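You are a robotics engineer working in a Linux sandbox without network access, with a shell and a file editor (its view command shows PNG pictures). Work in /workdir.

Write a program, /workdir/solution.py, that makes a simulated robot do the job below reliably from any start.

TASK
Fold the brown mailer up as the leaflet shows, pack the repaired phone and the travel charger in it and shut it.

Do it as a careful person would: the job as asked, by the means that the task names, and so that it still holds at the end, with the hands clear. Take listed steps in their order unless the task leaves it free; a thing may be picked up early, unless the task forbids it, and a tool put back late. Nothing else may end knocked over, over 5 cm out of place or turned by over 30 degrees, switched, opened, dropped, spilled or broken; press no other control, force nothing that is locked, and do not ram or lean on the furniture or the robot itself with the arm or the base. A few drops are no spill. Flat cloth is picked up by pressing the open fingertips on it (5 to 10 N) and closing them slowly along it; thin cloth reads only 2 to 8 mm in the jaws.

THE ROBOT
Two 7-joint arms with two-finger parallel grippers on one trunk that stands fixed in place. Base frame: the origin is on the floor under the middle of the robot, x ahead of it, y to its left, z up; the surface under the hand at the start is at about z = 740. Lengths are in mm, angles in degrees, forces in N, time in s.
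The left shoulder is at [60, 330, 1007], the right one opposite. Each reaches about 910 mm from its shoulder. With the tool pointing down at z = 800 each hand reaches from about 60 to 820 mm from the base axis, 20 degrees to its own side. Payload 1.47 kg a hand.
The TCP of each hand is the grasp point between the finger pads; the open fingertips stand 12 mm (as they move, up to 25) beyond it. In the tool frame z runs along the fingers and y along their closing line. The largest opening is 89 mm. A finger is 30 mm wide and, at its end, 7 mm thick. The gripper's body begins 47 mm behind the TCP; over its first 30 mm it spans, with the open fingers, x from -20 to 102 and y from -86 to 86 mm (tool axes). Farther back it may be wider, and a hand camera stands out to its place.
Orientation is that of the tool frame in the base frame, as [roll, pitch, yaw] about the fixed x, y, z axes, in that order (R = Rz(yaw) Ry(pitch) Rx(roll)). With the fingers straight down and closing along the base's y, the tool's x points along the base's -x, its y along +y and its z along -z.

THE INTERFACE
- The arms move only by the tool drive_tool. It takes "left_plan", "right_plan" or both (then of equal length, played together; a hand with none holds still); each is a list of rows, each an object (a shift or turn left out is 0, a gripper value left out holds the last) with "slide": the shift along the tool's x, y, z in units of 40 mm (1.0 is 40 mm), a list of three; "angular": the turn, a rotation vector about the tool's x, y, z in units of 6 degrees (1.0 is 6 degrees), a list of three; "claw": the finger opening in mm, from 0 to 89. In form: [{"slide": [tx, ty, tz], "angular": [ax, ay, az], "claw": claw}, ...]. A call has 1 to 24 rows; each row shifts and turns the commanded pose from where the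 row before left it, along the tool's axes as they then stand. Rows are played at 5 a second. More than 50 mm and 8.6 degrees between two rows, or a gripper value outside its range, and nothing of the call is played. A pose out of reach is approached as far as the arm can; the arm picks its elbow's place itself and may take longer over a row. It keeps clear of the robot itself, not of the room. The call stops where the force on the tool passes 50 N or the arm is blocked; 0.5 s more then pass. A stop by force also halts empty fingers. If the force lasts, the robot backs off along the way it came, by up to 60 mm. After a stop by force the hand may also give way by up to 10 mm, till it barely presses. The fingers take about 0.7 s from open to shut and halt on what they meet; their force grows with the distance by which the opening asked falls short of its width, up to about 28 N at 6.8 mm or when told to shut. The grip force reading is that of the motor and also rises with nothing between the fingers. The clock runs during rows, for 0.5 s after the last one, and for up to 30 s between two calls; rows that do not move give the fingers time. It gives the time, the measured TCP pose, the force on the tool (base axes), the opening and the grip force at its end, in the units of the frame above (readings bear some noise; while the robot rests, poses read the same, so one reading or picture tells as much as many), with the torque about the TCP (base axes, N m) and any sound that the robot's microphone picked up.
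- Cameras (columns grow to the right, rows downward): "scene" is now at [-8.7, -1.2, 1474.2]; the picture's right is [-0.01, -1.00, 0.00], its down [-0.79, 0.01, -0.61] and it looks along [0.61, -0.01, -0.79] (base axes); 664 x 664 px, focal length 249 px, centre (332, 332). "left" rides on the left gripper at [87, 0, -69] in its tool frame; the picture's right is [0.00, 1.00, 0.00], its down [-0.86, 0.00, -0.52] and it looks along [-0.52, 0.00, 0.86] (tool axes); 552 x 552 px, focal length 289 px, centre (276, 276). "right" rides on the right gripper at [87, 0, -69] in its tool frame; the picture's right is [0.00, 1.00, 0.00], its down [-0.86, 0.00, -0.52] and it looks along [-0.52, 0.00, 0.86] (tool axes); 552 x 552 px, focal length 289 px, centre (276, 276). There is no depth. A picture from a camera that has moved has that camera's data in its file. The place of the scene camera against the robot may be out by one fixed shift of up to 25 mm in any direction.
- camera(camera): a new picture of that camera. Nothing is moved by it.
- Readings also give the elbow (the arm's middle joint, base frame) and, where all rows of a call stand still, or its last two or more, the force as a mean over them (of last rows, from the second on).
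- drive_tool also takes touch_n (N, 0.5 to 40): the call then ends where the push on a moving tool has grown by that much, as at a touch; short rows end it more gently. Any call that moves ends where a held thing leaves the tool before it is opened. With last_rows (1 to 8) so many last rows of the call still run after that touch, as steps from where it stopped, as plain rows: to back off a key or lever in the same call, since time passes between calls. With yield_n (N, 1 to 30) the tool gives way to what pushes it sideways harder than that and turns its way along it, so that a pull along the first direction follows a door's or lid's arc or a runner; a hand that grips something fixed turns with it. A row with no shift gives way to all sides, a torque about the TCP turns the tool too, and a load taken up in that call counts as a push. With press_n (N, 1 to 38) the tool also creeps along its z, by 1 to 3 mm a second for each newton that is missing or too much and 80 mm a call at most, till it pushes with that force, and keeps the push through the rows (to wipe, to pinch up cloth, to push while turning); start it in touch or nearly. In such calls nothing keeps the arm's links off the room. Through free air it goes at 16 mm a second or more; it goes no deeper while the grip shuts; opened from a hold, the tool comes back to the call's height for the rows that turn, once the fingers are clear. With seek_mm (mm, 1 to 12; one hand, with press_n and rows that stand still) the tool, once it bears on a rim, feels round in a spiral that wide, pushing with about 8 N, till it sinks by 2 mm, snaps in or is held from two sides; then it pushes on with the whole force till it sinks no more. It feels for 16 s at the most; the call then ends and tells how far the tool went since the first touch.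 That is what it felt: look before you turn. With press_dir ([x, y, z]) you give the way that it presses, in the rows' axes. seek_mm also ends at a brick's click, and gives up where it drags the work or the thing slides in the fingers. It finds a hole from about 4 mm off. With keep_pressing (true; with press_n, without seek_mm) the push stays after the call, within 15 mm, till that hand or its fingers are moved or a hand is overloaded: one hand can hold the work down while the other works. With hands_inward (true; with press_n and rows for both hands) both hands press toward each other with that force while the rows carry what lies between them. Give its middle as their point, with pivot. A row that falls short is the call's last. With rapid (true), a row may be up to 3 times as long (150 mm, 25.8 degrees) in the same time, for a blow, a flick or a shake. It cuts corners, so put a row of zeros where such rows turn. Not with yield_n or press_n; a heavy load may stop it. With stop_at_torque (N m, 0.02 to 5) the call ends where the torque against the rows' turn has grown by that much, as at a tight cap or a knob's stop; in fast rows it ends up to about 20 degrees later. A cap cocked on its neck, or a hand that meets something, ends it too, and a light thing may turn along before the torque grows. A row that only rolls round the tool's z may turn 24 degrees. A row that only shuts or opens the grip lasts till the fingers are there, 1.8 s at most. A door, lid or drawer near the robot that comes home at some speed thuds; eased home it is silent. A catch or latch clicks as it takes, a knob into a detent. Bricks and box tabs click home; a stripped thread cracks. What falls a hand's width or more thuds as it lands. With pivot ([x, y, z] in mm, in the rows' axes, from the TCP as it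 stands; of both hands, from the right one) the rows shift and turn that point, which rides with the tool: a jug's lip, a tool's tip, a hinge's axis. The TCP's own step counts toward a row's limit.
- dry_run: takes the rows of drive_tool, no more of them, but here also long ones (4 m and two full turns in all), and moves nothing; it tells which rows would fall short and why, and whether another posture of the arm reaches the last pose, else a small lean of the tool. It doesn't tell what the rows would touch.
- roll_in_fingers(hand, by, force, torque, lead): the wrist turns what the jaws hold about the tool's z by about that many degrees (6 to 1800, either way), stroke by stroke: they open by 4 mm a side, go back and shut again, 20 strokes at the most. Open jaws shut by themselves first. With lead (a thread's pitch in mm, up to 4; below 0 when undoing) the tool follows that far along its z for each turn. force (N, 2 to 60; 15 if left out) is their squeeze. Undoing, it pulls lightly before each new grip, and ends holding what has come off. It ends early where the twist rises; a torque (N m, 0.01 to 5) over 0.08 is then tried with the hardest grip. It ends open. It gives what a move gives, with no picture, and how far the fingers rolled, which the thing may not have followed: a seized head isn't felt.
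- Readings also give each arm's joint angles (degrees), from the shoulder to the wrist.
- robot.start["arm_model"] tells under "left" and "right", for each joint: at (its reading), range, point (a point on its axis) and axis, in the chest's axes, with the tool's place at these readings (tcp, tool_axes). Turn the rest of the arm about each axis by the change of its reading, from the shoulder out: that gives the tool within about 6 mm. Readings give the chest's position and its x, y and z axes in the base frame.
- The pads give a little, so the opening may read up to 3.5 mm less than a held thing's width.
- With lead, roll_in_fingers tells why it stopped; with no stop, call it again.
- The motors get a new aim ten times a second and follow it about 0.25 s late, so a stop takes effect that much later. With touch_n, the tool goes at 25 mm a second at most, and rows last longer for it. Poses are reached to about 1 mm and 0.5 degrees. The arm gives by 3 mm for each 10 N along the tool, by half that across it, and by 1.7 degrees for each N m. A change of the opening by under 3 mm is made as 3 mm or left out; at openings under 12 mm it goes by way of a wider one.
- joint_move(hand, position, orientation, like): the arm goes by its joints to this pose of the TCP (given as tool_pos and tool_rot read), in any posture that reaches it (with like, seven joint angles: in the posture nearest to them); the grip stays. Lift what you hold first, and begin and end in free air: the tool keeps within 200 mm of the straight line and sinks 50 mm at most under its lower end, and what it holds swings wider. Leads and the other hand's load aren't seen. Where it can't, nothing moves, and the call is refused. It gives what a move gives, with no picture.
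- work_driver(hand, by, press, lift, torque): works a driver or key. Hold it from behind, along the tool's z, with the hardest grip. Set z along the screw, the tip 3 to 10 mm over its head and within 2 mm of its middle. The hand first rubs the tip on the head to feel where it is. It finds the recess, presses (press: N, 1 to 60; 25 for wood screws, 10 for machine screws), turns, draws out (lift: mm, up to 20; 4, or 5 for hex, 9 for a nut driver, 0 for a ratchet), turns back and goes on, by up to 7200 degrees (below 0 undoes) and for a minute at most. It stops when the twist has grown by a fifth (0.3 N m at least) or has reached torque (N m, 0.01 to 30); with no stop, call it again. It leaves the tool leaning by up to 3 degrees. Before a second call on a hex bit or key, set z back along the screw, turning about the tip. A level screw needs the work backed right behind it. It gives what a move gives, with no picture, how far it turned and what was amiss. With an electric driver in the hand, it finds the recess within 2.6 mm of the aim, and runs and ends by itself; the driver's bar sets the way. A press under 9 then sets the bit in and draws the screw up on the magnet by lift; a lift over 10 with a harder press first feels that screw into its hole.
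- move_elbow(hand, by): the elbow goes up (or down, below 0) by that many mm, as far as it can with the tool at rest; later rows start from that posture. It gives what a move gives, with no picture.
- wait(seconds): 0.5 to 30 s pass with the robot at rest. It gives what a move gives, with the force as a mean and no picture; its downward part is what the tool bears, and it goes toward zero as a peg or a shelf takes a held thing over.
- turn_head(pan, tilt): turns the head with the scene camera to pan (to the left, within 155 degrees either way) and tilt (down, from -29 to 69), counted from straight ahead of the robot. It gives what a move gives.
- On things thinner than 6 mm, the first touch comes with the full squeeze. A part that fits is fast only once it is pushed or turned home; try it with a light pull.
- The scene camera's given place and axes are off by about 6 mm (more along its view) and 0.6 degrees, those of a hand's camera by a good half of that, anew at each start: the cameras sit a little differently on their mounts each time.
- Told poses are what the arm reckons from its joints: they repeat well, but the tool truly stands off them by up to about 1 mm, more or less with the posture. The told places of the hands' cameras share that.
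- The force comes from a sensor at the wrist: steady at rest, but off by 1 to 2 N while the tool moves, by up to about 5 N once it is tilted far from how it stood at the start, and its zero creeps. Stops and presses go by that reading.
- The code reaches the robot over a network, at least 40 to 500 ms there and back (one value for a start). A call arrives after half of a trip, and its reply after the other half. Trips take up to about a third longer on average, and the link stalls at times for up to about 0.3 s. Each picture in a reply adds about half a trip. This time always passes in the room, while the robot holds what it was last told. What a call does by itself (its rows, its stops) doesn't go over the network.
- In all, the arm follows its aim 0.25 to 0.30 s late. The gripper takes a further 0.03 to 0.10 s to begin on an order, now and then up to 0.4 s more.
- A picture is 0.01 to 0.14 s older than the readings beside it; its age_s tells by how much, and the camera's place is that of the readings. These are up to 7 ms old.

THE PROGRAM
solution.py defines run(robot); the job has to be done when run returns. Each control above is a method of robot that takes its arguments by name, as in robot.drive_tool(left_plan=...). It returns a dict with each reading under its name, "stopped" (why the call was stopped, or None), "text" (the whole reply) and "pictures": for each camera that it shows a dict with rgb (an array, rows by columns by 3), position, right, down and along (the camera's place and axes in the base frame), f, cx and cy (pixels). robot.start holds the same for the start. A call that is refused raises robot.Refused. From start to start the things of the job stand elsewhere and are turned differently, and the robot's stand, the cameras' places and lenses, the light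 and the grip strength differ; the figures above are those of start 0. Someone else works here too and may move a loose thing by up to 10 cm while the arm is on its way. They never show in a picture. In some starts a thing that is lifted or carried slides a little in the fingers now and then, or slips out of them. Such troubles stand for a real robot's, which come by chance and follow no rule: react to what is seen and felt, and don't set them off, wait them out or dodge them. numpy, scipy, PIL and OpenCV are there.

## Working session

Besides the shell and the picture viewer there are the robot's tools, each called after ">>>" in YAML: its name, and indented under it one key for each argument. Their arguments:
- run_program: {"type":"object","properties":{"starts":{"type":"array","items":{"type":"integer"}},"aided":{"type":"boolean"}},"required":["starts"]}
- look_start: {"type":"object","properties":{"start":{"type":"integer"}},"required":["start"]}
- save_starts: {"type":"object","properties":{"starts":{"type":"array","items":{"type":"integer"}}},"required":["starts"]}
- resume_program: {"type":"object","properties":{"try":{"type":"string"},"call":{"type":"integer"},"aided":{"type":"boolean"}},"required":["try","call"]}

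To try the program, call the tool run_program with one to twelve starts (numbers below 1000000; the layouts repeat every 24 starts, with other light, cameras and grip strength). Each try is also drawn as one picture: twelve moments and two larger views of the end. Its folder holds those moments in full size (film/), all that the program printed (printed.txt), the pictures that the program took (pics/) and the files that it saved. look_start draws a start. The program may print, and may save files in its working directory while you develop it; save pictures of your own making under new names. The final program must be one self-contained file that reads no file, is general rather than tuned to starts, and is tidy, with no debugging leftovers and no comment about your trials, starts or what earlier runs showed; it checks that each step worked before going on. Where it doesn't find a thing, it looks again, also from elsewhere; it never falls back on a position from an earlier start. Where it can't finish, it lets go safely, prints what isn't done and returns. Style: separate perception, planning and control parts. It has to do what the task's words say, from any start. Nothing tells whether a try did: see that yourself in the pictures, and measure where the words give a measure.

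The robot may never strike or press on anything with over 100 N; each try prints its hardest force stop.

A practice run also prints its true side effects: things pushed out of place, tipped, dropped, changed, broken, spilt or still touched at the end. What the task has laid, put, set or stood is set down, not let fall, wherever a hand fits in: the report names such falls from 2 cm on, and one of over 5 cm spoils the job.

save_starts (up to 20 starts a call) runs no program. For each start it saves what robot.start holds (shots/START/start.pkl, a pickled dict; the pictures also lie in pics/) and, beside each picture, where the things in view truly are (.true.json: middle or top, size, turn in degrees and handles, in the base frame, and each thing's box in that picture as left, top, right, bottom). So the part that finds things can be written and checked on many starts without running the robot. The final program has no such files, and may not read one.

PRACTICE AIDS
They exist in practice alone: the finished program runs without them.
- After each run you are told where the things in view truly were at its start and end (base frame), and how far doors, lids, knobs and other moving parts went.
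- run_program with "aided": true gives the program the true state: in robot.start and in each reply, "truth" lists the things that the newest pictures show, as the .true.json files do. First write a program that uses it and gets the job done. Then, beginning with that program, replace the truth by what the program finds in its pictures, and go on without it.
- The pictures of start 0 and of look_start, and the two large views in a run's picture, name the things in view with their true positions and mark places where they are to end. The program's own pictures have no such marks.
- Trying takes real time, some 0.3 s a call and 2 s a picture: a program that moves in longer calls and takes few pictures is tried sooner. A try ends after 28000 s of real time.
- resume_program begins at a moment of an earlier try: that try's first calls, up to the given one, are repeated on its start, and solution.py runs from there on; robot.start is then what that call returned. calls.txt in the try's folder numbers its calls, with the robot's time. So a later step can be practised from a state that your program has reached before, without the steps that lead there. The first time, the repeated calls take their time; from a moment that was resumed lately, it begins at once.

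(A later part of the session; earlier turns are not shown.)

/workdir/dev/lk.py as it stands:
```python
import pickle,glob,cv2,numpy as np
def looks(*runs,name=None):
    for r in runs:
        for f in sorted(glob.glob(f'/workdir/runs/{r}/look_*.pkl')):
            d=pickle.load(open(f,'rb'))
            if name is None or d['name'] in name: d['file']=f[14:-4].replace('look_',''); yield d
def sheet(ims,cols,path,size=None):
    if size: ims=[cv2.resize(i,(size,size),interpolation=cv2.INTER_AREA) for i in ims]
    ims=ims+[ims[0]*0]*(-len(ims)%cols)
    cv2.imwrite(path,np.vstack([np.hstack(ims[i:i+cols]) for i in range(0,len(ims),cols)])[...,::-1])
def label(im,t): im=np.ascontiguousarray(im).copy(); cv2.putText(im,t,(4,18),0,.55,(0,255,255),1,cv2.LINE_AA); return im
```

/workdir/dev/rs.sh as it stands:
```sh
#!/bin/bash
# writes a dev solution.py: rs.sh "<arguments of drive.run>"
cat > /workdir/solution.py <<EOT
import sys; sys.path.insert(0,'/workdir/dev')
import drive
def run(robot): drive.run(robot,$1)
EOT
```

```bash
cd /workdir; cat src/p4_control.py; cat dev/drive.py; cat dev/w2.py; cat dev/ed.py
```

```text
# ======================================================================== control

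GIVE = 0.55  # mm that the arm gives for each newton
SWINGS, CARRY_SWINGS, ROLL_SWINGS = (0, 20, 40, 55, 70), (0, 30, 55), (55, 62, 70)  # how far the elbow may swing out


class Link:
    """The line to the robot, with its latest readings."""

    def __init__(self, robot):
        self.robot, self.readings, self.clicks = robot, robot.start, 0

    def call(self, name, **arguments):
        try:
            reply = getattr(self.robot, name)(**arguments)
        except self.robot.Refused as refusal:
            raise Trouble(f'{name} was refused: {refusal}') from None
        if 'left_tool_pos' in reply:
            self.readings = reply
        self.clicks += sum(line.count('click') for line in reply['text'].splitlines() if 'heard' in line)
        return reply

    def wait(self, seconds):
        self.call('wait', seconds=seconds)

    def picture(self, camera):
        return self.call('camera', camera=camera)['pictures'][camera]


class Hand:
    """One hand. Aims, shifts and forces are in its present frame."""

    def __init__(self, link, name):
        self.link, self.name = link, name
        self.frame = self.home = Frame(STATION, flipped=name == 'left')
        self.arm = Arm(link.robot.start, name)
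        self.width, self.zero, self.command = self.opening(), np.zeros(3), self.pose()
        self.hold, self.pinching, self.partner = None, False, None

    @contextmanager
    def working_in(self, frame):
        before, self.frame = self.frame, frame
        try:
            yield
        finally:
            self.frame = before

    def reading(self, name):
        return np.array(self.link.readings[f'{self.name}_{name}'])

    def pose(self):
        return self.reading('tool_pos'), Rotation.from_euler('xyz', self.reading('tool_rot'), degrees=True).as_matrix()

    def opening(self):
        return float(self.reading('grip_width'))

    def force(self):
        """The force that the work puts on the tool."""
        return (self.reading('contact_force') - self.zero) @ self.frame.axes

    def place(self, pad=0, commanded=False):
        """Where the hand is, or is told to be, as an aim."""
        tcp, axes = self.frame.pose_in(*(self.command if commanded else self.pose()))
        width = self.width if commanded else self.opening()
        return Aim(tcp + axes @ fingertip(width, pad), axes, width, pad)

    def settle(self):
        """In free air: takes the present pose as the commanded one and the present force as none."""
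        self.command, self.zero = self.pose(), self.reading('contact_force')

    def resync(self, loaded=True):
        """Works out the commanded pose after a call that ended by itself."""
        (tcp, axes), load = self.pose(), self.reading('contact_force') - self.zero
        self.command = tcp - (GIVE * load if loaded and np.linalg.norm(load) > 2.5 else 0), axes

    def check_hold(self):
        if self.hold and not (self.opening() > 0.6 if self.pinching else self.force()[2] > 3):
            self.resync()
            self.hold = None
            raise Trouble(f'the {self.name} hand has lost its hold')

    def target(self, aim):
        return self.frame.pose_out(aim.point - aim.axes @ fingertip(aim.width, aim.pad), aim.axes)

    def row(self, tcp, axes, width):
        """The row that leads toward a pose; the commanded pose follows it."""
        here, now = self.command
        slide, turn = (tcp - here) @ now, turn_between(now, axes)
        slide *= min(1, 49 / (np.linalg.norm(slide) + 1e-9))
        turn *= min(1, (23 if np.abs(turn[:2]).max() < 1e-3 else 8.5) / (np.linalg.norm(turn) + 1e-9))
        row = {'slide': (slide / 40).tolist(), 'angular': (turn / 6).tolist()}
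        if width != self.width:
            row['claw'] = self.width = float(width)
        self.command = here + now @ slide, now @ Rotation.from_rotvec(np.radians(turn)).as_matrix()
        return row

    def go(self, aims, step=40, turn=8, touch=None, carrying=False, rows=24):
        """Moves through the aims, in rows of at most step and turn. True if a touch ended the move.

        Before every so many rows it makes sure that the other hand still has its hold.
        """
        stops, (here, now) = [], self.command
        for aim in aims:
            tcp, axes = self.target(aim)
            spin = turn_between(now, axes)
            count = int(np.ceil(max(np.linalg.norm(tcp - here) / step, np.linalg.norm(spin) / turn, 1)))
            stops += [(here + (tcp - here) * part, now @ Rotation.from_rotvec(np.radians(spin * part)).as_matrix(),
                       aim.width) for part in np.arange(1, count + 1) / count]
            here, now = tcp, axes
        for _ in range(40):
            if not stops:
                return False
            self.partner.check_hold()
            plan = {f'{self.name}_plan': [self.row(*stop) for stop in stops[:rows]]}
            reply = self.link.call('drive_tool', **plan, **({'touch_n': touch} if touch else {}))
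            stopped = reply['stopped']
            if stopped and 'left the tool' in stopped:
                self.resync(loaded=False)
                if carrying:
                    raise Trouble('the load slipped from the fingers')
                stops = stops[max(0, int(re.search(r'row (\d+)|$', stopped).group(1) or 1) - 1):]
            elif stopped or 'out of reach' in reply['text']:
                self.resync(loaded='now the measured' not in (stopped or ''))
                if touch and stopped and 'as was asked' in stopped:
                    return True
                short = re.search(r'.*out of reach.*|$', reply['text']).group()
                raise Trouble(f'the {self.name} hand was stopped: {stopped or short}')
            else:
                stops = stops[rows:]
        raise Trouble(f'the {self.name} hand does not get on')

    def shift(self, offset, **how):
        aim = self.place(commanded=True)
        return self.go([aim.moved(*offset)], **how)

    def grip(self, width):
        """Sets the opening with the TCP at rest, and gives the opening reached."""
        self.link.call('drive_tool', **{f'{self.name}_plan': [{'claw': float(width)}]})
        self.width = width
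        return self.opening()

    def push(self, force, rounds=3, tolerance=2):
        """Shifts the hand till it pushes with this force."""
        for _ in range(rounds):
            missing = vec(*force) + self.force()
            if np.abs(missing).max() < tolerance:
                break
            self.shift(missing * 0.5, step=6)

    def ease(self):
        self.push((0, 0, 0))
        self.resync()

    def keep_pressing(self, force):
        down = -self.command[1][2]
        self.link.call('drive_tool', **{f'{self.name}_plan': [{}] * 2}, press_n=force, keep_pressing=True,
                       press_dir=down.tolist())
        self.resync()

    def swing_to(self, pose, joints):
        """One move by the joints. True if it got there."""
        try:
            reply = self.link.call('joint_move', hand=self.name, position=pose[0].tolist(), like=joints.tolist(),
                                   orientation=Rotation.from_matrix(pose[1]).as_euler('xyz', degrees=True).tolist())
        except Trouble:
            return False
        self.settle()
        return not reply['stopped']

    def enter(self, aims, swings=SWINGS):
        """Goes by the joints to the first aim, in a posture that suits all of them."""
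        poses = [self.target(aim) for aim in aims]
        if aims[0].width != self.width:
            self.grip(aims[0].width)
        for _, joints in self.arm.postures(poses, swings):
            for stop in self.arm.passage(self.reading('joint angles'), joints):
                self.swing_to(self.arm.forward(stop), stop)
            if self.swing_to(poses[0], joints):
                return
        raise Trouble(f'the {self.name} arm does not get into a posture for its next move')

    def touch_down(self, aim, by=(), above=10, below=9):
        """Comes down on an aim, by way of others, till it touches, and gives the height at which it did."""
        self.go([*by, aim.moved(z=above)])
        self.settle()
        if not self.go([aim.moved(z=-below)], step=4, touch=2):
            raise Trouble(f'the {self.name} hand felt nothing where it came down')
        return self.place(aim.pad).point[2]

    def press(self, aim, force, by=()):
        """Holds the work down at an aim, and keeps doing so while the other hand works."""
        by = by or [aim._replace(point=vec(*aim.point[:2], 110))]
        self.enter([aim.aside(), by[0], aim])
        self.touch_down(aim, by)
        self.push(force, rounds=4)
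        self.keep_pressing(-force[2])
        self.hold = aim

    def pinch(self, aim, width, later=(), swings=SWINGS, aside=(-10, 160)):
        """Takes card by its faces, coming along the fingers with that opening."""
        around = aim.opened(width)
        self.enter([around.aside(*aside), around.drawn_back(100), around, *later], swings)
        self.go([around.drawn_back(100), around.drawn_back(45)])
        self.settle()
        self.hold, self.pinching = aim, True
        if self.go([around], touch=6):
            raise Trouble(f'the {self.name} fingers met the edge of the card')
        self.grip(15)
        if self.grip(0) < 0.6:
            raise Trouble(f'the {self.name} fingers found no card')

    def withdraw(self):
        """Eases off, lets go, and leaves for the place beside the mailer: along the fingers, or up from a press."""
        pressing = self.hold and not self.pinching
        if self.hold:
            self.ease()
        if self.pinching:
            self.grip(min(WIDE, round(self.opening()) + 26))
        self.hold, self.pinching = None, False
        with self.working_in(self.home):
            aim = self.place(commanded=True)
            if aim.point[0] < 235 or aim.point[2] < 140:
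                back = aim.drawn_back(80) if aim.point[2] < 140 and not pressing else aim
                x, y, z = back.point
                self.go([back._replace(point=vec(*point)) for point in (
                    (x, y, z), (x, y, max(z, 115)), (max(x, 260), y, max(z, 150)),
                    (max(x, 260), np.clip(y, -50, 20), max(z, 150)))])

    def rest(self):
        """Goes out of the head camera's view of the bench."""
        with self.working_in(self.home):
            if np.linalg.norm(self.place().point - REST.point) > 25:
                self.enter([REST.opened(self.width)], swings=(30, 55))


def drag_along(link, ways, force):
    """The hands press down at the first of their aims, in the base frame, and go through the others in step."""
    plans = {}
    for hand, aims in ways.items():
        with hand.working_in(WORLD):
            hand.enter([aims[0].moved(z=100)] + aims[::4], CARRY_SWINGS)
            hand.touch_down(aims[0])
            hand.command = hand.target(aims[0])
            plans[f'{hand.name}_plan'] = [hand.row(*hand.target(aim), aim.width) for aim in aims[:1] * 5 + aims]
    link.call('drive_tool', **plans, press_n=force, touch_n=force + 18)
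    for hand in ways:
        hand.resync()
        with hand.working_in(WORLD):
            aim = hand.place(commanded=True)
            hand.go([aim.moved(z=30), aim.moved(*50 * unit(hand.arm.shoulder[:2] - aim.point[:2]), 115)])
"""Development driver: runs the parts in src with logging, optional truth instead of vision, and resumable states."""
import os,sys,pickle,time,types,traceback,numpy as np
np.set_printoptions(precision=1,suppress=True,linewidth=220)
PARTS=['p1_model','p2_sight','p3_plan','p4_control','p5_job']
def source(): return ''.join(open(f'/workdir/src/{p}.py').read() for p in PARTS if os.path.exists(f'/workdir/src/{p}.py'))
def load():
    M=types.ModuleType('sol'); sys.modules['sol']=M
    for p in PARTS:
        f=f'/workdir/src/{p}.py'
        if os.path.exists(f): exec(compile(open(f).read(),f,'exec'),M.__dict__)
    return M
NAMES={'front':'front wall','back':'back wall','lid':'lid','tuck':'tuck flap'}
for s in('left','right'):
    NAMES.update({f'{s} {k}':f'{s} {v}' for k,v in {'front ear':'front ear','back ear':'back ear','outer':'outer wall','top':'wall top','inner':'inner wall','wing':'lid wing'}.items()})
THING={'phone':'repaired phone','charger':'travel charger'}
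AB=lambda n:''.join(w[0] for w in n.split()).upper()
def true_mailer(T): m=T['brown mailer']; return np.array([*m['centre'][:2],m['yaw']],float),{k:T[v]['now'] for k,v in NAMES.items() if v in T}
def true_thing(T,name): t=T[THING[name]]; return np.array([*t['centre'][:2],t['yaw']],float)
class Stop(BaseException): pass
def run(robot,resume=None,until=None,patch=None,skip=(),record=True,strict=False):
    M=load(); T={}; log=open('log.txt','w',buffering=1); t0=time.time(); S=types.SimpleNamespace(n=0,shown={},work=None,rec=0,step='')
    def upd(r):
        for t in r.get('truth') or []: T[t['name'].replace('brown mailer ','')]=t
    upd(robot.start)
    def changes():
        if 'brown mailer' not in T or S.work is None or S.work.mailer is None: return ''
        p,f=true_mailer(T); q=S.work.mailer.place; d=M.Frame(q).point_in(np.r_[p[:2],740])[:2]; dy=M.wrap(p[2]-q[2])
        now={AB(k):round(v) for k,v in f.items()}; now['box']=f'({d[0]:.0f},{d[1]:.0f},{dy:.0f})'; now['tilt']=T['brown mailer']['tilt']
        for n in THING:
            if THING[n] in T: t=T[THING[n]]; now[n]=f"({t['centre'][0]:.0f},{t['centre'][1]:.0f},{t['centre'][2]-740:.0f},{t['yaw']:.0f},t{t['tilt']})"
        out=' '.join(f'{k}={v}' for k,v in now.items() if S.shown.get(k,0)!=v); S.shown=now; return out
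    call=M.Link.call
    def logged(self,name,**k):
        try: r=call(self,name,**k)
        except M.Trouble as e: log.write(f'   {e}\n'[:300]); raise
        S.n+=1; upd(r); hs=[h for h in('left','right') if h+'_plan' in k or k.get('hand')==h]; where=''
        fr=[f for f in traceback.extract_stack() if f.filename.endswith('p5_job.py')]
        if S.work:
            for h in hs:
                H=S.work.hands[h]; where+=f' {h[0]}{H.place().point} w{H.opening():.0f} F{H.force()}'
                if name=='joint_move': where+=f' q{H.reading("joint angles").round().astype(int)}'
            for h,H in S.work.hands.items():
                if h not in hs and H.hold: where+=f' [{h[0]}F{H.force().round().astype(int)}]'
        extra=[l[:160] for l in r['text'].split('\n') if 'heard' in l or 'out of reach' in l]+(['touch' if 'as was asked' in r['stopped'] else r['stopped'][:130]] if r.get('stopped') else [])
        log.write(f"{S.n} t{self.readings['time_s']:.0f} {fr[-1].name if fr else ''}:{fr[-1].lineno if fr else ''} {name[:5]}{where} {changes()} {' | '.join(extra)}\n")
        return r
    M.Link.call=logged
    if not hasattr(M,'View'): M.View=lambda camera,picture,hands,*a: (camera,picture,hands)
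    view=M.Workplace.view
    def viewed(self,camera):
        v=view(self,camera); S.last=S.__dict__.get('last',[])[-11:]+[(v,dict(camera=camera,picture=S.pic,hands={n:(*h.pose(),h.opening()) for n,h in self.hands.items()},
            joints={n:h.reading('joint angles') for n,h in self.hands.items()},truth=dict(T),call=S.n))]
        return v
    M.Workplace.view=viewed
    pic=M.Link.picture
    def pictured(self,c): S.pic=pic(self,c); return S.pic
    M.Link.picture=pictured
    def plain(a):
        if isinstance(a,M.Mailer): return ('Mailer',a.place,dict(a.folds))
        if isinstance(a,M.Thing): return ('Thing',a.name)
        if isinstance(a,dict): return {plain(k):plain(v) for k,v in a.items()}
        return a
    def wrapped(name,f):
        def g(self,view,*a,**k):
            views=view if isinstance(view,list) else [view]+(a[0] if name=='calibrate' else []); args=a[1:] if name=='calibrate' else a
            data=[d for v in views for w,d in S.last if w is v]; t=time.time(); res=None; S.cl=S.sc=np.nan
            try: res=f(self,view,*a,**k); return res
            finally:
                if record and data:
                    S.rec+=1; pickle.dump(dict(name=name,views=data,args=[plain(x) for x in args],kw=plain(k),step=S.step,result=plain(res),errors=self.errors),open(f'look_{S.rec:03d}.pkl','wb'))
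                msg=''; TT=data[-1]['truth'] if data else T
                if isinstance(res,M.Mailer):
                    msg=f'{res.place} '+' '.join(f'{AB(k)}={res.folds[k]:.0f}' for k in (a[1] if name=='follow_mailer' else ()))
                    if 'brown mailer' in TT:
                        p,fo=true_mailer(TT); e=np.r_[M.Frame(p).point_in(np.r_[res.place[:2],740])[:2],M.wrap(res.place[2]-p[2])]
                        msg+=f' ERR {e} '+' '.join(f'{AB(k)}{res.folds.get(k,0)-v:+.0f}' for k,v in fo.items() if abs(res.folds.get(k,0)-v)>4)
                elif isinstance(res,np.ndarray) and a and isinstance(a[0],M.Thing):
                    msg=f'{a[0].name} {res}'
                    if THING[a[0].name] in TT: e=res[:3]-true_thing(TT,a[0].name); e[2]=M.wrap(e[2],180); msg+=f' ERR {e}'
                else: msg=(a[0].name+' ' if a and isinstance(a[0],M.Thing) else '')+str(res)
                log.write(f'   SEEN {S.rec} {name} {str().join(v.camera[0] for v in views)} {msg} sc{S.sc:.2f} cl{S.cl:.2f} ({time.time()-t:.1f}s)\n')
        return g
    cl,sp=M.clarity,M.spot
    def clarity(*a,**k): S.cl=cl(*a,**k); return S.cl
    def spot(*a): r=sp(*a); S.sc=r[0]; return r
    M.clarity,M.spot=clarity,spot
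    for name in('follow_mailer','find_blank','calibrate','find_thing','held_thing','bench_edge'):
        setattr(M.Sight,name,wrapped(name,getattr(M.Sight,name)))
    init=M.Workplace.__init__
    def inited(self,robot): init(self,robot); S.work=self
    M.Workplace.__init__=inited
    def save(work,tag):
        holds={id(v):k for k,v in M.__dict__.items() if isinstance(v,M.Aim)}
        st=dict(T=T,n=S.n,step=S.step,model={k:S.model[k] for k in('arm_model','chest position')},
                work={k:v for k,v in work.__dict__.items() if k not in('link','hands','sight','overview','close_view')},sight=work.sight.__dict__,overview=work.overview,
                hands={n:dict(home=h.home,width=h.width,zero=h.zero,command=h.command,pinching=h.pinching,hold=holds.get(id(h.hold),h.hold)) for n,h in work.hands.items()})
        pickle.dump(st,open(f'state_{S.n}.pkl','wb'))
    carry_out=M.carry_out
    def carried_out(work,step):
        if step.words==until: raise Stop
        if step.words in skip or (S.skipping and step.words!=S.skipping): return True
        S.skipping=None; S.step=step.words
        def do():
            save(work,step.words); log.write(f'=== {step.words} (resume at {S.n})\n'); n=S.start=S.n
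            if strict and S.prev==step.words and 'bring' not in step.words and 'pack' not in step.words: print('RETRY needed:',step.words); raise Stop
            S.prev=step.words
            try: step.do()
            except M.Trouble as e:
                log.write(f'   TROUBLE {e}\n')
                if strict and not('phone' in str(e) or 'charger' in str(e) or 'slipped' in str(e)): print(n,'TROUBLE',e); raise Stop
                raise
        def check():
            try: step.check and step.check()
            finally:
                if work.mailer and 'bring' not in step.words and 'pack' not in step.words and not step.done(): print(f'{S.start} {step.words}:',' '.join(f'{AB(k)}={v:.0f}' for k,v in work.mailer.folds.items() if abs(v-S.folds.get(k,0))>3)); S.folds=dict(work.mailer.folds)
        return carry_out(work,step._replace(do=do,check=check))
    M.carry_out=carried_out; S.skipping=S.prev=None; S.folds={}; S.model=robot.start
    if resume:
        st=pickle.load(open('/workdir/runs/'+resume,'rb')); T.update(st['T']); S.n=st['n']; S.skipping=st['step']; S.model=st['model']
        if 'left_tool_pos' not in robot.start: robot.start.update(robot.wait(seconds=.5)); S.n+=1
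        robot.start.update(st['model'])
        def restore(work,robot):
            inited(work,robot)
            work.__dict__.update(st['work']); work.sight.__dict__.update(st['sight']); work.overview=st['overview']; work.know(work.mailer); S.folds=dict(work.mailer.folds)
            for n,d in st['hands'].items():
                work.hands[n].__dict__.update(d)
                if isinstance(d['hold'],str): work.hands[n].hold=getattr(M,d['hold'])
        M.Workplace.__init__=restore
    S.T=T; S.log=log
    if patch: patch(M,S)
    try: M.run(robot)
    except Stop: pass
    print(f'{S.n} calls, {time.time()-t0:.0f} s')
"""Planning only: parks, drags and packs on each layout, with disturbances."""
from w1 import *
import sys
rng=np.random.default_rng(int(sys.argv[1])); jig=float(sys.argv[2])
def room_on_way(w,plan,thing):
    edges=M.mailer_edges(M.state_of(w.mailer)).points; edges=edges[edges[:,2]>750]; A=plan.aims[1:-2]; out=[]
    from scipy.spatial.transform import Rotation as Ro
    for a,b in zip(A,A[1:]):
        sp=M.turn_between(a.axes,b.axes)
        for t in np.linspace(0,1,8): out.append(M.room_for(M.Aim(a.point+(b.point-a.point)*t,a.axes@Ro.from_rotvec(np.radians(sp*t)).as_matrix(),a.width),edges)[0])
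    return out[0],min(out)
def nudge(w,thing):
    for _ in range(100):
        p=w.things[thing]+np.r_[M.heading(rng.uniform(0,360))[:2]*rng.uniform(60,100),0]
        rim=M.mailer_edges(M.state_of(w.mailer)).points; rim=rim[rim[:,2]<765,:2]
        o=[M.outline_of(t,a) for t,a in w.things.items() if t!=thing]
        if M.distances_to(thing,p,np.vstack([rim,*o])).min()>10 and p[1]>-330 and p[0]<800 and not(M.on_blank(M.Frame(w.mailer.place).point_in(np.r_[p[:2],740])) and not w.mailer.folds) and not M.in_tray(w.mailer,p): w.things[thing]=p; return
for s in map(int,sys.argv[3:] or range(24)):
    w=setup(s); out=[]; t0=time.time(); old=[M.outline_of(t,a) for t,a in w.things.items()]
    cl=w.sight.clutter(w.overview)
    for t,a in w.things.items(): cl=cl[M.distances_to(t,a,cl)>28]
    cl=cl[~M.on_blank(M.Frame(w.mailer.place).point_in(np.c_[cl,np.full(len(cl),740)]),12)]; w.sight.clutter=lambda v:cl
    def carry(work,thing,choices,mailer=None):
        if rng.random()<jig: nudge(w,thing)
        p=M.plan_carry(work,thing,choices,mailer); lean=np.degrees(np.arccos(-p.grasp.axes[2,2]))
        out.append(f'{thing.name[0]}{p.hand.name[0]}{work.things[thing][:2].round().astype(int)}'+(f'>{p.goal[:2].round().astype(int)}l{lean:.0f}' if not mailer else ' room%.0f/%.0f'%room_on_way(w,p,thing))); work.things[thing]=p.goal
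    def drag(link,ways,f):
        a=list(ways.values()); P=w.mailer.place; F=M.Frame(P)
        p0=[x[0].point[:2]+(x[-1].point[:2]-x[0].point[:2])*0 for x in a]; goal=M.next_place(P,w.station)
        turn=np.clip(goal[2]-P[2],-60,60) if len(a)>1 else 0
        w.know(M.Mailer(M.place_around(M.middle_of(goal),P[2]+turn),{})); out.append('d')
    M.carry,M.drag_along=carry,drag
    try:
        for k in range(20):
            if M.at_station(w) and not M.misplaced(w): break
            M.bring_to_station(w)
        else: out.append('ENDLESS')
        w.assume({**M.TRAY,**M.rolled('left'),**M.rolled('right'),'lid':-43,'tuck':86,'left wing':87,'right wing':87})
        w.free_hands=lambda:0; M.find_things=lambda w:0
        for t in(M.PHONE,M.CHARGER): M.pack(w); w.boxed.add(t)
    except M.Trouble as e: out.append(f'TROUBLE {e} {w.things}')
    print(s,' '.join(out).replace('[ ','[').replace('  ',' '),f'{time.time()-t0:.0f}s',flush=True)
"""Small helper for exact replacements in the sources."""
class Ed:
    def __init__(s,p): s.p=p if p[0]=='/' else '/workdir/'+(f'src/{p}.py' if p[0]=='p' else p); s.t=open(s.p).read()
    def __call__(s,a,b,n=1):
        assert s.t.count(a)==n,(a,s.t.count(a)); s.t=s.t.replace(a,b); open(s.p,'w').write(s.t); return s
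    def between(s,a,b,new):
        i=s.t.index(a); j=s.t.index(b,i); return s(s.t[i:j],new)
```

```bash
cd /workdir; sed -n 76,176p src/p2_sight.py; cat dev/w1.py; ls runs/078_start259 runs/078_start257; cat runs/078_start257/printed.txt | head -20; ls runs/078_start257/pics | grep png | tr '\n' ' '
```

```text
    def across(self, pixels, normals):
        """How steeply the colours change at pixels, along their normals."""
        slopes = sample(self.slopes, pixels)
        return slopes[..., :2] * normals[..., :1] + slopes[..., 2:] * normals[..., 1:]

    def profiles(self, pixels, normals, offsets):
        return self.across(pixels[:, None] + offsets[:, None] * normals[:, None], normals[:, None])


def edginess(contrast):
    return contrast ** 2 / (contrast ** 2 + 0.035 ** 2)


def rim_of(outline, spacing, trim=0):
    """Points along a convex outline, with their directions and outward normals."""
    corners = np.c_[outline, np.zeros(len(outline))]
    rim = []
    for a, b in zip(corners, np.roll(corners, -1, 0)):
        direction = unit(b - a)
        normal = np.cross(direction, UP)
        stops = span(trim, np.linalg.norm(b - a) - trim, spacing)
        rim += [(a + direction * stop, direction, normal * np.sign(normal @ (a - corners.mean(0))))
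                for stop in (stops[1:] + stops[:-1]) / 2]
    return np.array(rim).transpose(1, 0, 2)


def on_blank(points, margin=0):
    return np.any([within(points, panel.outline, margin) for panel in PANELS.values()], 0)


def panel_rim(name):
    """A panel's rim and, for each point of it, the number of the fold that runs there, or -1 at a cut edge."""
    points, directions, normals = rim_of(PANELS[name].outline, 5)
    folds = np.full(len(points), -1)
    for other, panel in PANELS.items():
        if name == panel.parent or other == PANELS[name].parent:
            folds[within(points + normals, panel.outline)] = FOLDS.index(other if name == panel.parent else name)
    return points, directions, normals, folds


RIMS = {name: panel_rim(name) for name in PANELS}


def placed_panels(state):
    frame = Frame(state[:3])
    return {name: (frame.axes @ axes, frame.point_out(origin))
            for name, (axes, origin) in panel_poses(dict(zip(FOLDS, state[3:]))).items()}


def mailer_edges(state):
    """Both edges of every cut and crease, for a state: the mailer's place and then its fold angles."""
    parts = []
    for name, (axes, origin) in placed_panels(state).items():
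        points, directions, normals, folds = RIMS[name]
        mitre = np.tan(np.radians(np.clip(state[3 + folds], -90, 90)) / 2) * (folds >= 0)
        for face in (UP, -UP):
            local = points + (face - face[2] * mitre[:, None] * normals) * CARD / 2
            parts.append((origin + local @ axes.T, directions @ axes.T, np.tile(axes @ face, (len(points), 1)),
                          normals @ axes.T * (folds < 0)[:, None]))
    return Edges(*map(np.vstack, zip(*parts)))


def hidden_by_mailer(state, eye, points):
    hidden = np.zeros(len(points), bool)
    for name, (axes, origin) in placed_panels(state).items():
        local, start = (points - origin) @ axes, (eye - origin) @ axes
        behind = np.flatnonzero(local[:, 2] * np.sign(start[2]) < -0.6 * CARD)
        crossing = start + (local[behind] - start) * (start[2] / (start[2] - local[behind, 2:]))
        hidden[behind] |= within(crossing, PANELS[name].outline, 0.7)
    return hidden


class MailerShape:
    """The mailer as something to fit; a flat crease shows no edge."""
    edges = staticmethod(mailer_edges)
    folds = np.concatenate([np.tile(rim[3], 2) for rim in RIMS.values()])

    def visible(self, state, edges, eye):
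        to_eye = eye - edges.points
        facing = ((edges.faces * to_eye).sum(1) > 0) | ((edges.sides * to_eye).sum(1) > 0)
        sharp = (self.folds < 0) | (np.abs(state[3 + self.folds]) > 28)
        return facing & sharp & ~hidden_by_mailer(state, eye, edges.points)

    def contrast(self, across):
        return np.linalg.norm(across, axis=-1)


class BlockShape:
    """A thing that lies flat, partly hidden by the mailer; its state is its place and height.

    The phone shows its dark silhouette and its sticker; the charger its top and, while it hangs, its foot.
    """

    def __init__(self, thing, mailer, hanging=False):
        self.dark, self.hanging, self.mailer = thing is PHONE, hanging, state_of(mailer)
        half, height = np.array(thing.size) / 2 - 0.5 * self.dark, thing.size[2]
        points, directions, sides = rim_of(rectangle(-half[0], half[0], -half[1], half[1]), 2, trim=7)
        ups = np.tile(UP, (len(points), 1))
        parts = [(points + ups * 1.5, directions, -ups, sides), (points + ups * (height - 1), directions, ups, sides)]
        if self.dark:
from lk import *
import drive,sys,time
M=drive.load()
class R: pass
def setup(s):
    f=sorted(glob.glob(f'/workdir/runs/07[3-9]_start{s}/look_004.pkl') or glob.glob(f'/workdir/runs/*_start{s}/look_004.pkl'))[-1]
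    d=pickle.load(open(f,'rb')); v=d['views'][-1]
    r=R(); r.start=pickle.load(open(f'/workdir/shots/{s}/start.pkl','rb'))
    w=M.Workplace(r); w.sight.errors=d['errors']; w.overview=M.View(v['camera'],v['picture'],v['hands'])
    T=v['truth']; w.know(M.Mailer(drive.true_mailer(T)[0],{})); w.things={t:drive.true_thing(T,t.name) for t in(M.PHONE,M.CHARGER)}
    w.station=M.station_behind(w.sight.bench_edge(w.overview)); assert v['camera']=='scene',f
    for h in w.hands.values(): h.home=M.Frame(w.station,flipped=h.name=='left')
    return w
if __name__=='__main__':
    w=setup(3); cover=M.route_cover(w.mailer.place,w.station); cl=w.sight.clutter(w.overview)
    print(M.distances_to(M.CHARGER,w.things[M.CHARGER],cover).min())
    im=np.full((760,1100,3),255,np.uint8); P=lambda p:(int(550-p[1]),int(930-p[0]))
    for p in cover: cv2.circle(im,P(p),1,(200,120,0),-1)
    for p in cl: cv2.circle(im,P(p),2,(0,0,0),-1)
    for t,pl in w.things.items():
        for p in M.outline_of(t,pl): cv2.circle(im,P(p),2,(0,0,255),-1)
    for h in w.hands.values():
        for r in(330,620): cv2.circle(im,P(h.arm.shoulder),r,(0,160,0),1)
    cv2.imwrite('a.png',im)
runs/078_start257:
calls.txt
film
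film.png
pics
printed.txt
solution.py

runs/078_start259:
calls.txt
film
film.png
pics
printed.txt
solution.py
Trouble while trying to bring the mailer to the hands: the fingers missed the phone.
Trouble while trying to bring the mailer to the hands: no hand gets the charger to its place.
Trouble while trying to bring the mailer to the hands: no hand gets the charger to its place.
Trouble while trying to bring the mailer to the hands: no hand gets the charger to its place.
Trouble while trying to bring the mailer to the hands: no hand gets the charger to its place.
Trouble while trying to bring the mailer to the hands: no hand gets the charger to its place.
Trouble while trying to bring the mailer to the hands: no hand gets the charger to its place.
Trouble while trying to bring the mailer to the hands: no hand gets the charger to its place.
Trouble while trying to bring the mailer to the hands: no hand gets the charger to its place.
Trouble while trying to bring the mailer to the hands: no hand gets the charger to its place.
Trouble while trying to bring the mailer to the hands: no hand gets the charger to its place.
Trouble while trying to bring the mailer to the hands: no hand gets the charger to its place.
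Trouble while trying to bring the mailer to the hands: no hand gets the charger to its place.
Trouble while trying to bring the mailer to the hands: no hand gets the charger to its place.
Not done: bring the mailer to the hands; loosen the back wall; raise the back wall; loosen the front wall; raise the front wall; fold the right ears in; fold the left ears in; set the front wall upright; roll the right wall in; roll the left wall in; fold the left wing in; fold the right wing in; fold the tuck flap; pack the phone and the charger; shut the lid.
000_left.png 000_right.png 000_scene.png 013_scene.png 020_right.png 027_right.png 029_right.png 043_left.png 049_left.png 053_left.png 058_scene.png 066_right.png 068_right.png 080_scene.png 089_right.png 091_right.png 106_scene.png 122_scene.png 149_scene.png 175_scene.png 200_scene.png 219_scene.png 220_scene.png 221_scene.png 222_scene.png 223_scene.png 224_scene.png 225_scene.png 226_scene.png 227_scene.png 228_scene.png 229_scene.png 230_scene.png 231_scene.png 232_scene.png 
```

View /workdir/runs/078_start257/pics/219_scene.png

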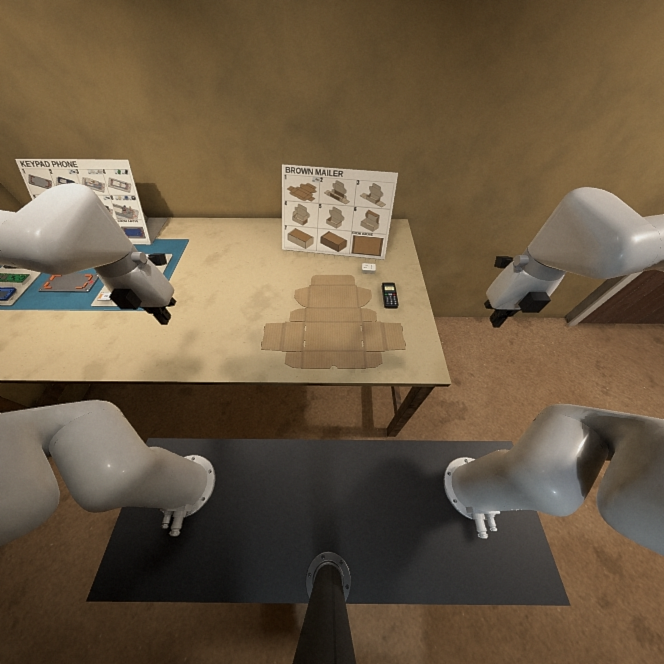

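View /workdir/runs/078_start257/pics/000_scene.png

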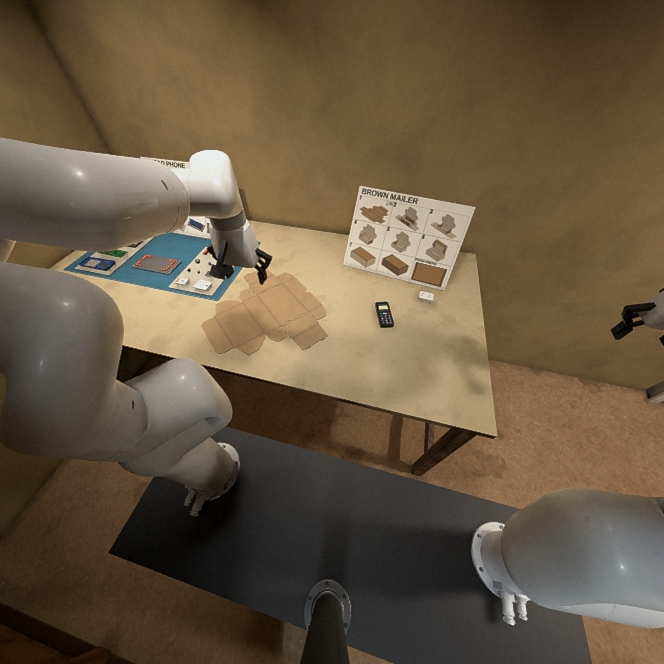

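```bash
cd /workdir; cat dev/lk.py; sed -n 58,110p runs/078_start257/calls.txt | cut -c1-200
```

```text
import pickle,glob,cv2,numpy as np
def looks(*runs,name=None):
    for r in runs:
        for f in sorted(glob.glob(f'/workdir/runs/{r}/look_*.pkl')):
            d=pickle.load(open(f,'rb'))
            if name is None or d['name'] in name: d['file']=f[14:-4].replace('look_',''); yield d
def sheet(ims,cols,path,size=None):
    if size: ims=[cv2.resize(i,(size,size),interpolation=cv2.INTER_AREA) for i in ims]
    ims=ims+[ims[0]*0]*(-len(ims)%cols)
    cv2.imwrite(path,np.vstack([np.hstack(ims[i:i+cols]) for i in range(0,len(ims),cols)])[...,::-1])
def label(im,t): im=np.ascontiguousarray(im).copy(); cv2.putText(im,t,(4,18),0,.55,(0,255,255),1,cv2.LINE_AA); return im
58 98.9 s drive_tool
59 103.1 s drive_tool
60 104.6 s joint_move
61 106.4 s joint_move
62 108.0 s joint_move
63 109.4 s joint_move
64 109.7 s camera
65 116.0 s drive_tool
66 117.7 s joint_move
67 119.4 s joint_move
68 121.0 s joint_move
69 123.3 s joint_move
70 125.0 s joint_move
71 125.4 s camera
72 127.8 s drive_tool
73 128.2 s camera
74 131.1 s drive_tool
75 133.0 s drive_tool
76 136.4 s drive_tool
77 137.5 s drive_tool
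78 139.7 s drive_tool
79 140.9 s drive_tool
80 142.7 s drive_tool
81 144.3 s joint_move
82 146.1 s joint_move
83 147.6 s joint_move
84 149.3 s joint_move
85 149.6 s camera
86 152.6 s drive_tool
87 154.1 s joint_move
88 155.7 s joint_move
89 157.3 s joint_move
90 158.8 s drive_tool
91 160.6 s drive_tool
92 178.4 s drive_tool
93 180.1 s drive_tool
94 181.7 s joint_move
95 183.3 s joint_move
96 184.9 s joint_move
97 186.3 s joint_move
98 187.8 s joint_move
99 188.2 s camera
100 191.1 s drive_tool
101 193.0 s joint_move
102 194.6 s joint_move
103 196.2 s joint_move
104 198.0 s joint_move
105 199.6 s joint_move
106 201.1 s drive_tool
107 202.9 s drive_tool
108 204.5 s joint_move
109 206.0 s joint_move
110 207.4 s drive_tool
```

```bash
cd /workdir; ls runs/078_start259/pics | grep png | tr '\n' ' '; cat runs/078_start259/pics/107_scene.json; echo; cat runs/078_start259/pics/114_right.json; head -5 runs/078_start259/printed.txt; cd runs/078_start259/pics; python -c "
import cv2,numpy as np,glob
f=sorted(glob.glob('*.png'))
print(len(f))
a=cv2.imread('107_scene.png')[200:420,280:500]; a=cv2.resize(a,(552,552),interpolation=cv2.INTER_CUBIC)
cv2.imwrite('/workdir/dev/a.png',np.hstack([a,cv2.imread('114_right.png')]))"
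```

```text
000_left.png 000_right.png 000_scene.png 017_scene.png 024_right.png 030_right.png 033_right.png 046_left.png 053_left.png 056_left.png 061_scene.png 066_right.png 068_right.png 082_scene.png 091_right.png 093_right.png 107_scene.png 114_right.png 121_left.png 128_right.png 138_scene.png 143_right.png 150_left.png 157_right.png 166_scene.png 171_right.png 178_left.png 185_right.png 194_scene.png 199_right.png 206_left.png 212_right.png 221_scene.png 226_right.png 233_left.png 239_right.png 248_scene.png 253_right.png 259_left.png 266_right.png 275_scene.png 280_right.png 286_left.png 293_right.png 301_scene.png 306_right.png 312_left.png 319_right.png 327_scene.png 332_right.png 338_left.png 345_right.png 353_scene.png 358_right.png 364_left.png 370_right.png 379_scene.png 384_right.png 390_left.png 396_right.png 405_scene.png 410_right.png 416_left.png 422_right.png 431_scene.png 436_right.png 442_left.png 448_right.png 457_scene.png 462_right.png 468_left.png 474_right.png 483_scene.png 488_right.png 494_left.png 500_right.png 509_scene.png 514_right.png 520_left.png 526_right.png 535_scene.png 540_right.png 546_left.png 552_right.png 561_scene.png 566_right.png 572_left.png 578_right.png 586_scene.png 591_right.png 597_left.png {"position": [-12.3, 0.1, 1470.3], "right": [0.0014, -1.0, 0.0], "down": [-0.8193, -0.0011, -0.5734], "along": [0.5734, 0.0008, -0.8193], "f": 338.1, "cx": 332.0, "cy": 332.0, "age_s": 0.029}
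{"position": [268.1, -235.4, 1113.2], "right": [-0.0008, 0.9079, 0.4193], "down": [0.8552, -0.2166, 0.4709], "along": [0.5183, 0.359, -0.7762], "f": 289.4, "cx": 276.0, "cy": 276.0, "age_s": 0.039}Trouble while trying to look: the charger is not to be seen.
Trouble while trying to bring the mailer to the hands: the charger is not to be seen.
Trouble while trying to look: the charger is not to be seen.
Trouble while trying to bring the mailer to the hands: the charger is not to be seen.
Trouble while trying to look: the charger is not to be seen.
91
```

View /workdir/dev/a.png

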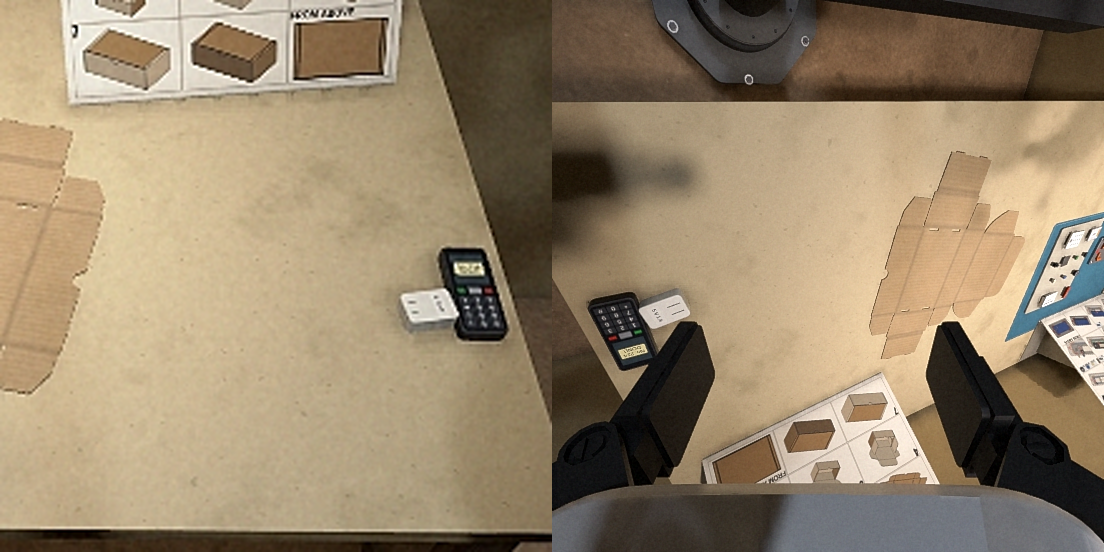

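```bash
cd /workdir/runs/078_start259/pics; python -c "
import cv2,numpy as np,glob
def sc(f): return cv2.resize(cv2.imread(f)[150:450,240:540],(440,440),interpolation=cv2.INTER_CUBIC)
def h(f): return cv2.resize(cv2.imread(f),(440,440),interpolation=cv2.INTER_AREA)
cv2.imwrite('/workdir/dev/a.png',np.vstack([np.hstack([sc('061_scene.png'),h('066_right.png'),h('068_right.png')]),np.hstack([sc('082_scene.png'),h('091_right.png'),h('093_right.png')])]))"; sed -n 60,112p ../calls.txt | tr '\n' ';'
```

```text
60 85.5 s drive_tool;61 87.5 s drive_tool;62 88.5 s drive_tool;63 89.8 s drive_tool;64 91.2 s joint_move;65 92.6 s joint_move;66 94.7 s joint_move;67 94.7 s camera;68 100.4 s drive_tool;69 101.7 s joint_move;70 103.0 s joint_move;71 105.1 s joint_move;72 106.4 s joint_move;73 107.7 s joint_move;74 107.7 s camera;75 109.0 s drive_tool;76 109.1 s camera;77 112.4 s drive_tool;78 114.1 s drive_tool;79 117.5 s drive_tool;80 118.3 s drive_tool;81 119.2 s drive_tool;82 120.2 s drive_tool;83 121.6 s drive_tool;84 123.2 s joint_move;85 125.0 s joint_move;86 126.6 s joint_move;87 126.6 s camera;88 128.3 s drive_tool;89 130.2 s joint_move;90 132.1 s joint_move;91 133.9 s joint_move;92 135.7 s drive_tool;93 135.7 s camera;94 137.0 s drive_tool;95 139.1 s joint_move;96 140.9 s joint_move;97 142.8 s joint_move;98 144.5 s drive_tool;99 144.5 s camera;100 145.7 s drive_tool;101 150.1 s joint_move;102 151.4 s joint_move;103 153.4 s joint_move;104 154.7 s joint_move;105 154.8 s camera;106 158.2 s drive_tool;107 159.8 s joint_move;108 161.4 s joint_move;109 163.0 s joint_move;110 164.9 s joint_move;111 166.8 s joint_move;112 168.6 s joint_move;
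```

View /workdir/dev/a.png

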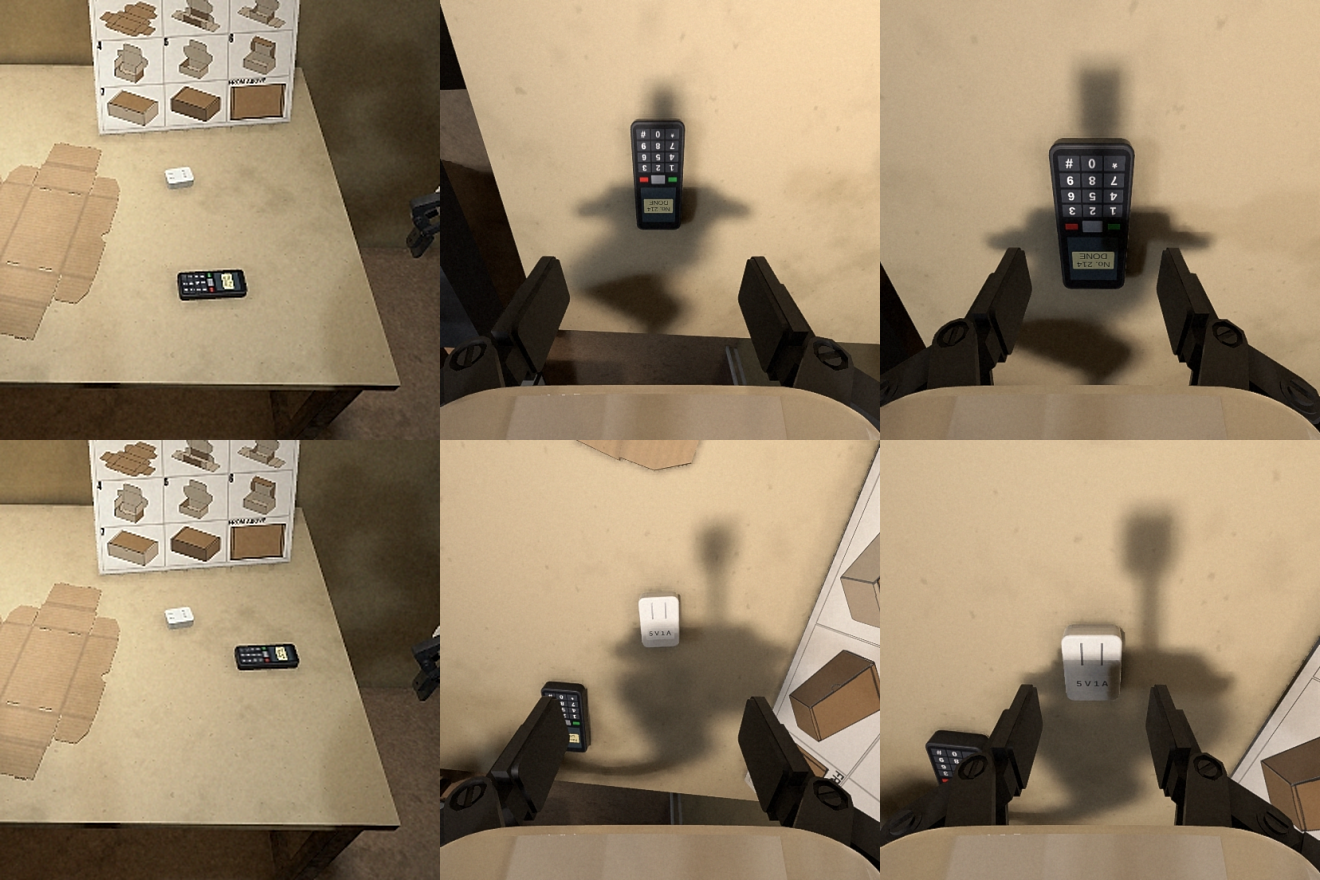

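```bash
cd /workdir; dev/rs.sh "until='loosen the back wall',patch=lambda M,S:setattr(M,'carry_out',(lambda f:lambda w,s:f(w,s._replace(tries=min(s.tries,4))))(M.carry_out))"; cat solution.py
```

```text
import sys; sys.path.insert(0,'/workdir/dev')
import drive
def run(robot): drive.run(robot,until='loosen the back wall',patch=lambda M,S:setattr(M,'carry_out',(lambda f:lambda w,s:f(w,s._replace(tries=min(s.tries,4))))(M.carry_out)))
```

>>> run_program:
  starts: [259]
  aided: true

```text
start 259: the program ran to its end; ended at 190 s after 121 calls; force stops 0; side effects: none; picture: runs/079_start259/film.png
truly, at the start (base frame, mm): brown mailer middle [571.0, 170.0, 741.0], turned -11.0 degrees; repaired phone middle [443.0, -127.0, 748.0], turned -176.0 degrees; brown mailer inside top [572.0, 174.0, 743.0], turned -11.0 degrees; travel charger middle [693.0, -82.0, 750.0], turned 12.0 degrees; brown mailer left outer wall middle [445.0, 196.0, 741.0], turned to -0.0 degrees (shut 90.0, open 0.0); brown mailer left back ear middle [471.0, 278.0, 741.0], turned to 0.0 degrees (shut 90.0, open 0.0); brown mailer left wall top middle [412.0, 202.0, 741.0], turned to 0.0 degrees (shut 90.0, open 0.0); brown mailer left inner wall middle [379.0, 209.0, 741.0], turned to 0.0 degrees (shut 90.0, open 0.0); brown mailer back wall middle [589.0, 256.0, 741.0], turned to -0.0 degrees (shut 90.0, open 0.0); brown mailer left front ear middle [437.0, 110.0, 741.0], turned to -0.0 degrees (shut 90.0, open 0.0); brown mailer left lid wing middle [498.0, 361.0, 741.0], turned to 0.0 degrees (shut 90.0, open 0.0); brown mailer front wall middle [554.0, 85.0, 741.0], turned to 0.0 degrees (shut 90.0, open 0.0); brown mailer lid middle [605.0, 339.0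, 741.0], turned to -0.0 degrees (shut 90.0, open 0.0); brown mailer right back ear middle [706.0, 231.0, 741.0], turned to 0.0 degrees (shut 90.0, open 0.0); brown mailer right outer wall middle [698.0, 145.0, 741.0], turned to -0.0 degrees (shut 90.0, open 0.0); brown mailer tuck flap middle [621.0, 420.0, 741.0], turned to -0.0 degrees (shut 90.0, open 0.0)
truly, at the end (base frame, mm): brown mailer middle [454.0, 71.0, 742.0], turned -43.0 degrees; repaired phone middle [595.0, -241.0, 748.0], turned -176.0 degrees; brown mailer inside top [456.0, 74.0, 743.0], turned -43.0 degrees; travel charger middle [505.0, -300.0, 750.0], turned 12.0 degrees; brown mailer left lid wing middle [491.0, 272.0, 742.0], turned to 0.1 degrees (shut 90.0, open 0.0); brown mailer left back ear middle [424.0, 216.0, 742.0], turned to 0.1 degrees (shut 90.0, open 0.0); brown mailer left inner wall middle [310.0, 205.0, 742.0], turned to -0.0 degrees (shut 90.0, open 0.0); brown mailer left wall top middle [334.0, 182.0, 742.0], turned to -0.0 degrees (shut 90.0, open 0.0); brown mailer left outer wall middle [359.0, 159.0, 742.0], turned to 0.0 degrees (shut 90.0, open 0.0); brown mailer lid middle [571.0, 197.0, 741.0], turned to 0.0 degrees (shut 90.0, open 0.0); brown mailer back wall middle [513.0, 135.0, 742.0], turned to -0.0 degrees (shut 90.0, open 0.0); brown mailer tuck flap middle [627.0, 257.0, 742.0], turned to 0.0 degrees (shut 90.0, open 0.0); brown mailer left front ear middle [308.0, 90.0, 742.0], turned to 0.0 degrees (shut 90.0, open 0.0); brown mailer right front ear middle [483.0, -73.0, 742.0], turned to 0.0 degrees (shut 90.0, open 0.0); brown mailer front wall middle [395.0, 8.0, 742.0], turned to 0.0 degrees (shut 90.0, open 0.0)
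truly, parts that move: brown mailer left outer wall turns from 90 (shut) to 0 (open) degrees: -0 at the start, -0 to -0 on the way, 0 at the end; brown mailer left back ear turns from 90 (shut) to 0 (open) degrees: 0 at the start, 0 to 0.1 on the way, 0.1 at the end; brown mailer left wall top turns from 90 (shut) to 0 (open) degrees: 0 at the start, 0 to 0 on the way, -0 at the end; brown mailer left inner wall turns from 90 (shut) to 0 (open) degrees: 0 at the start, 0 to 0 on the way, -0 at the end; brown mailer back wall turns from 90 (shut) to 0 (open) degrees: -0 at the start, -0 to -0 on the way, -0 at the end; brown mailer left front ear turns from 90 (shut) to 0 (open) degrees: -0 at the start, -0 to -0 on the way, 0 at the end; brown mailer left lid wing turns from 90 (shut) to 0 (open) degrees: 0 at the start, 0 to 0.1 on the way, 0.1 at the end; brown mailer front wall turns from 90 (shut) to 0 (open) degrees: 0 at the start, 0 to 0 on the way, 0 at the end
Not done: bring the mailer to the hands; loosen the back wall; raise the back wall; loosen the front wall; raise the front wall; fold the right ears in; fold the left ears in; set the front wall upright; roll the right wall in; roll the left wall in; fold the left wing in; fold the right wing in; fold the tuck flap; pack the phone and the charger; shut the lid.
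121 calls, 219 s
```

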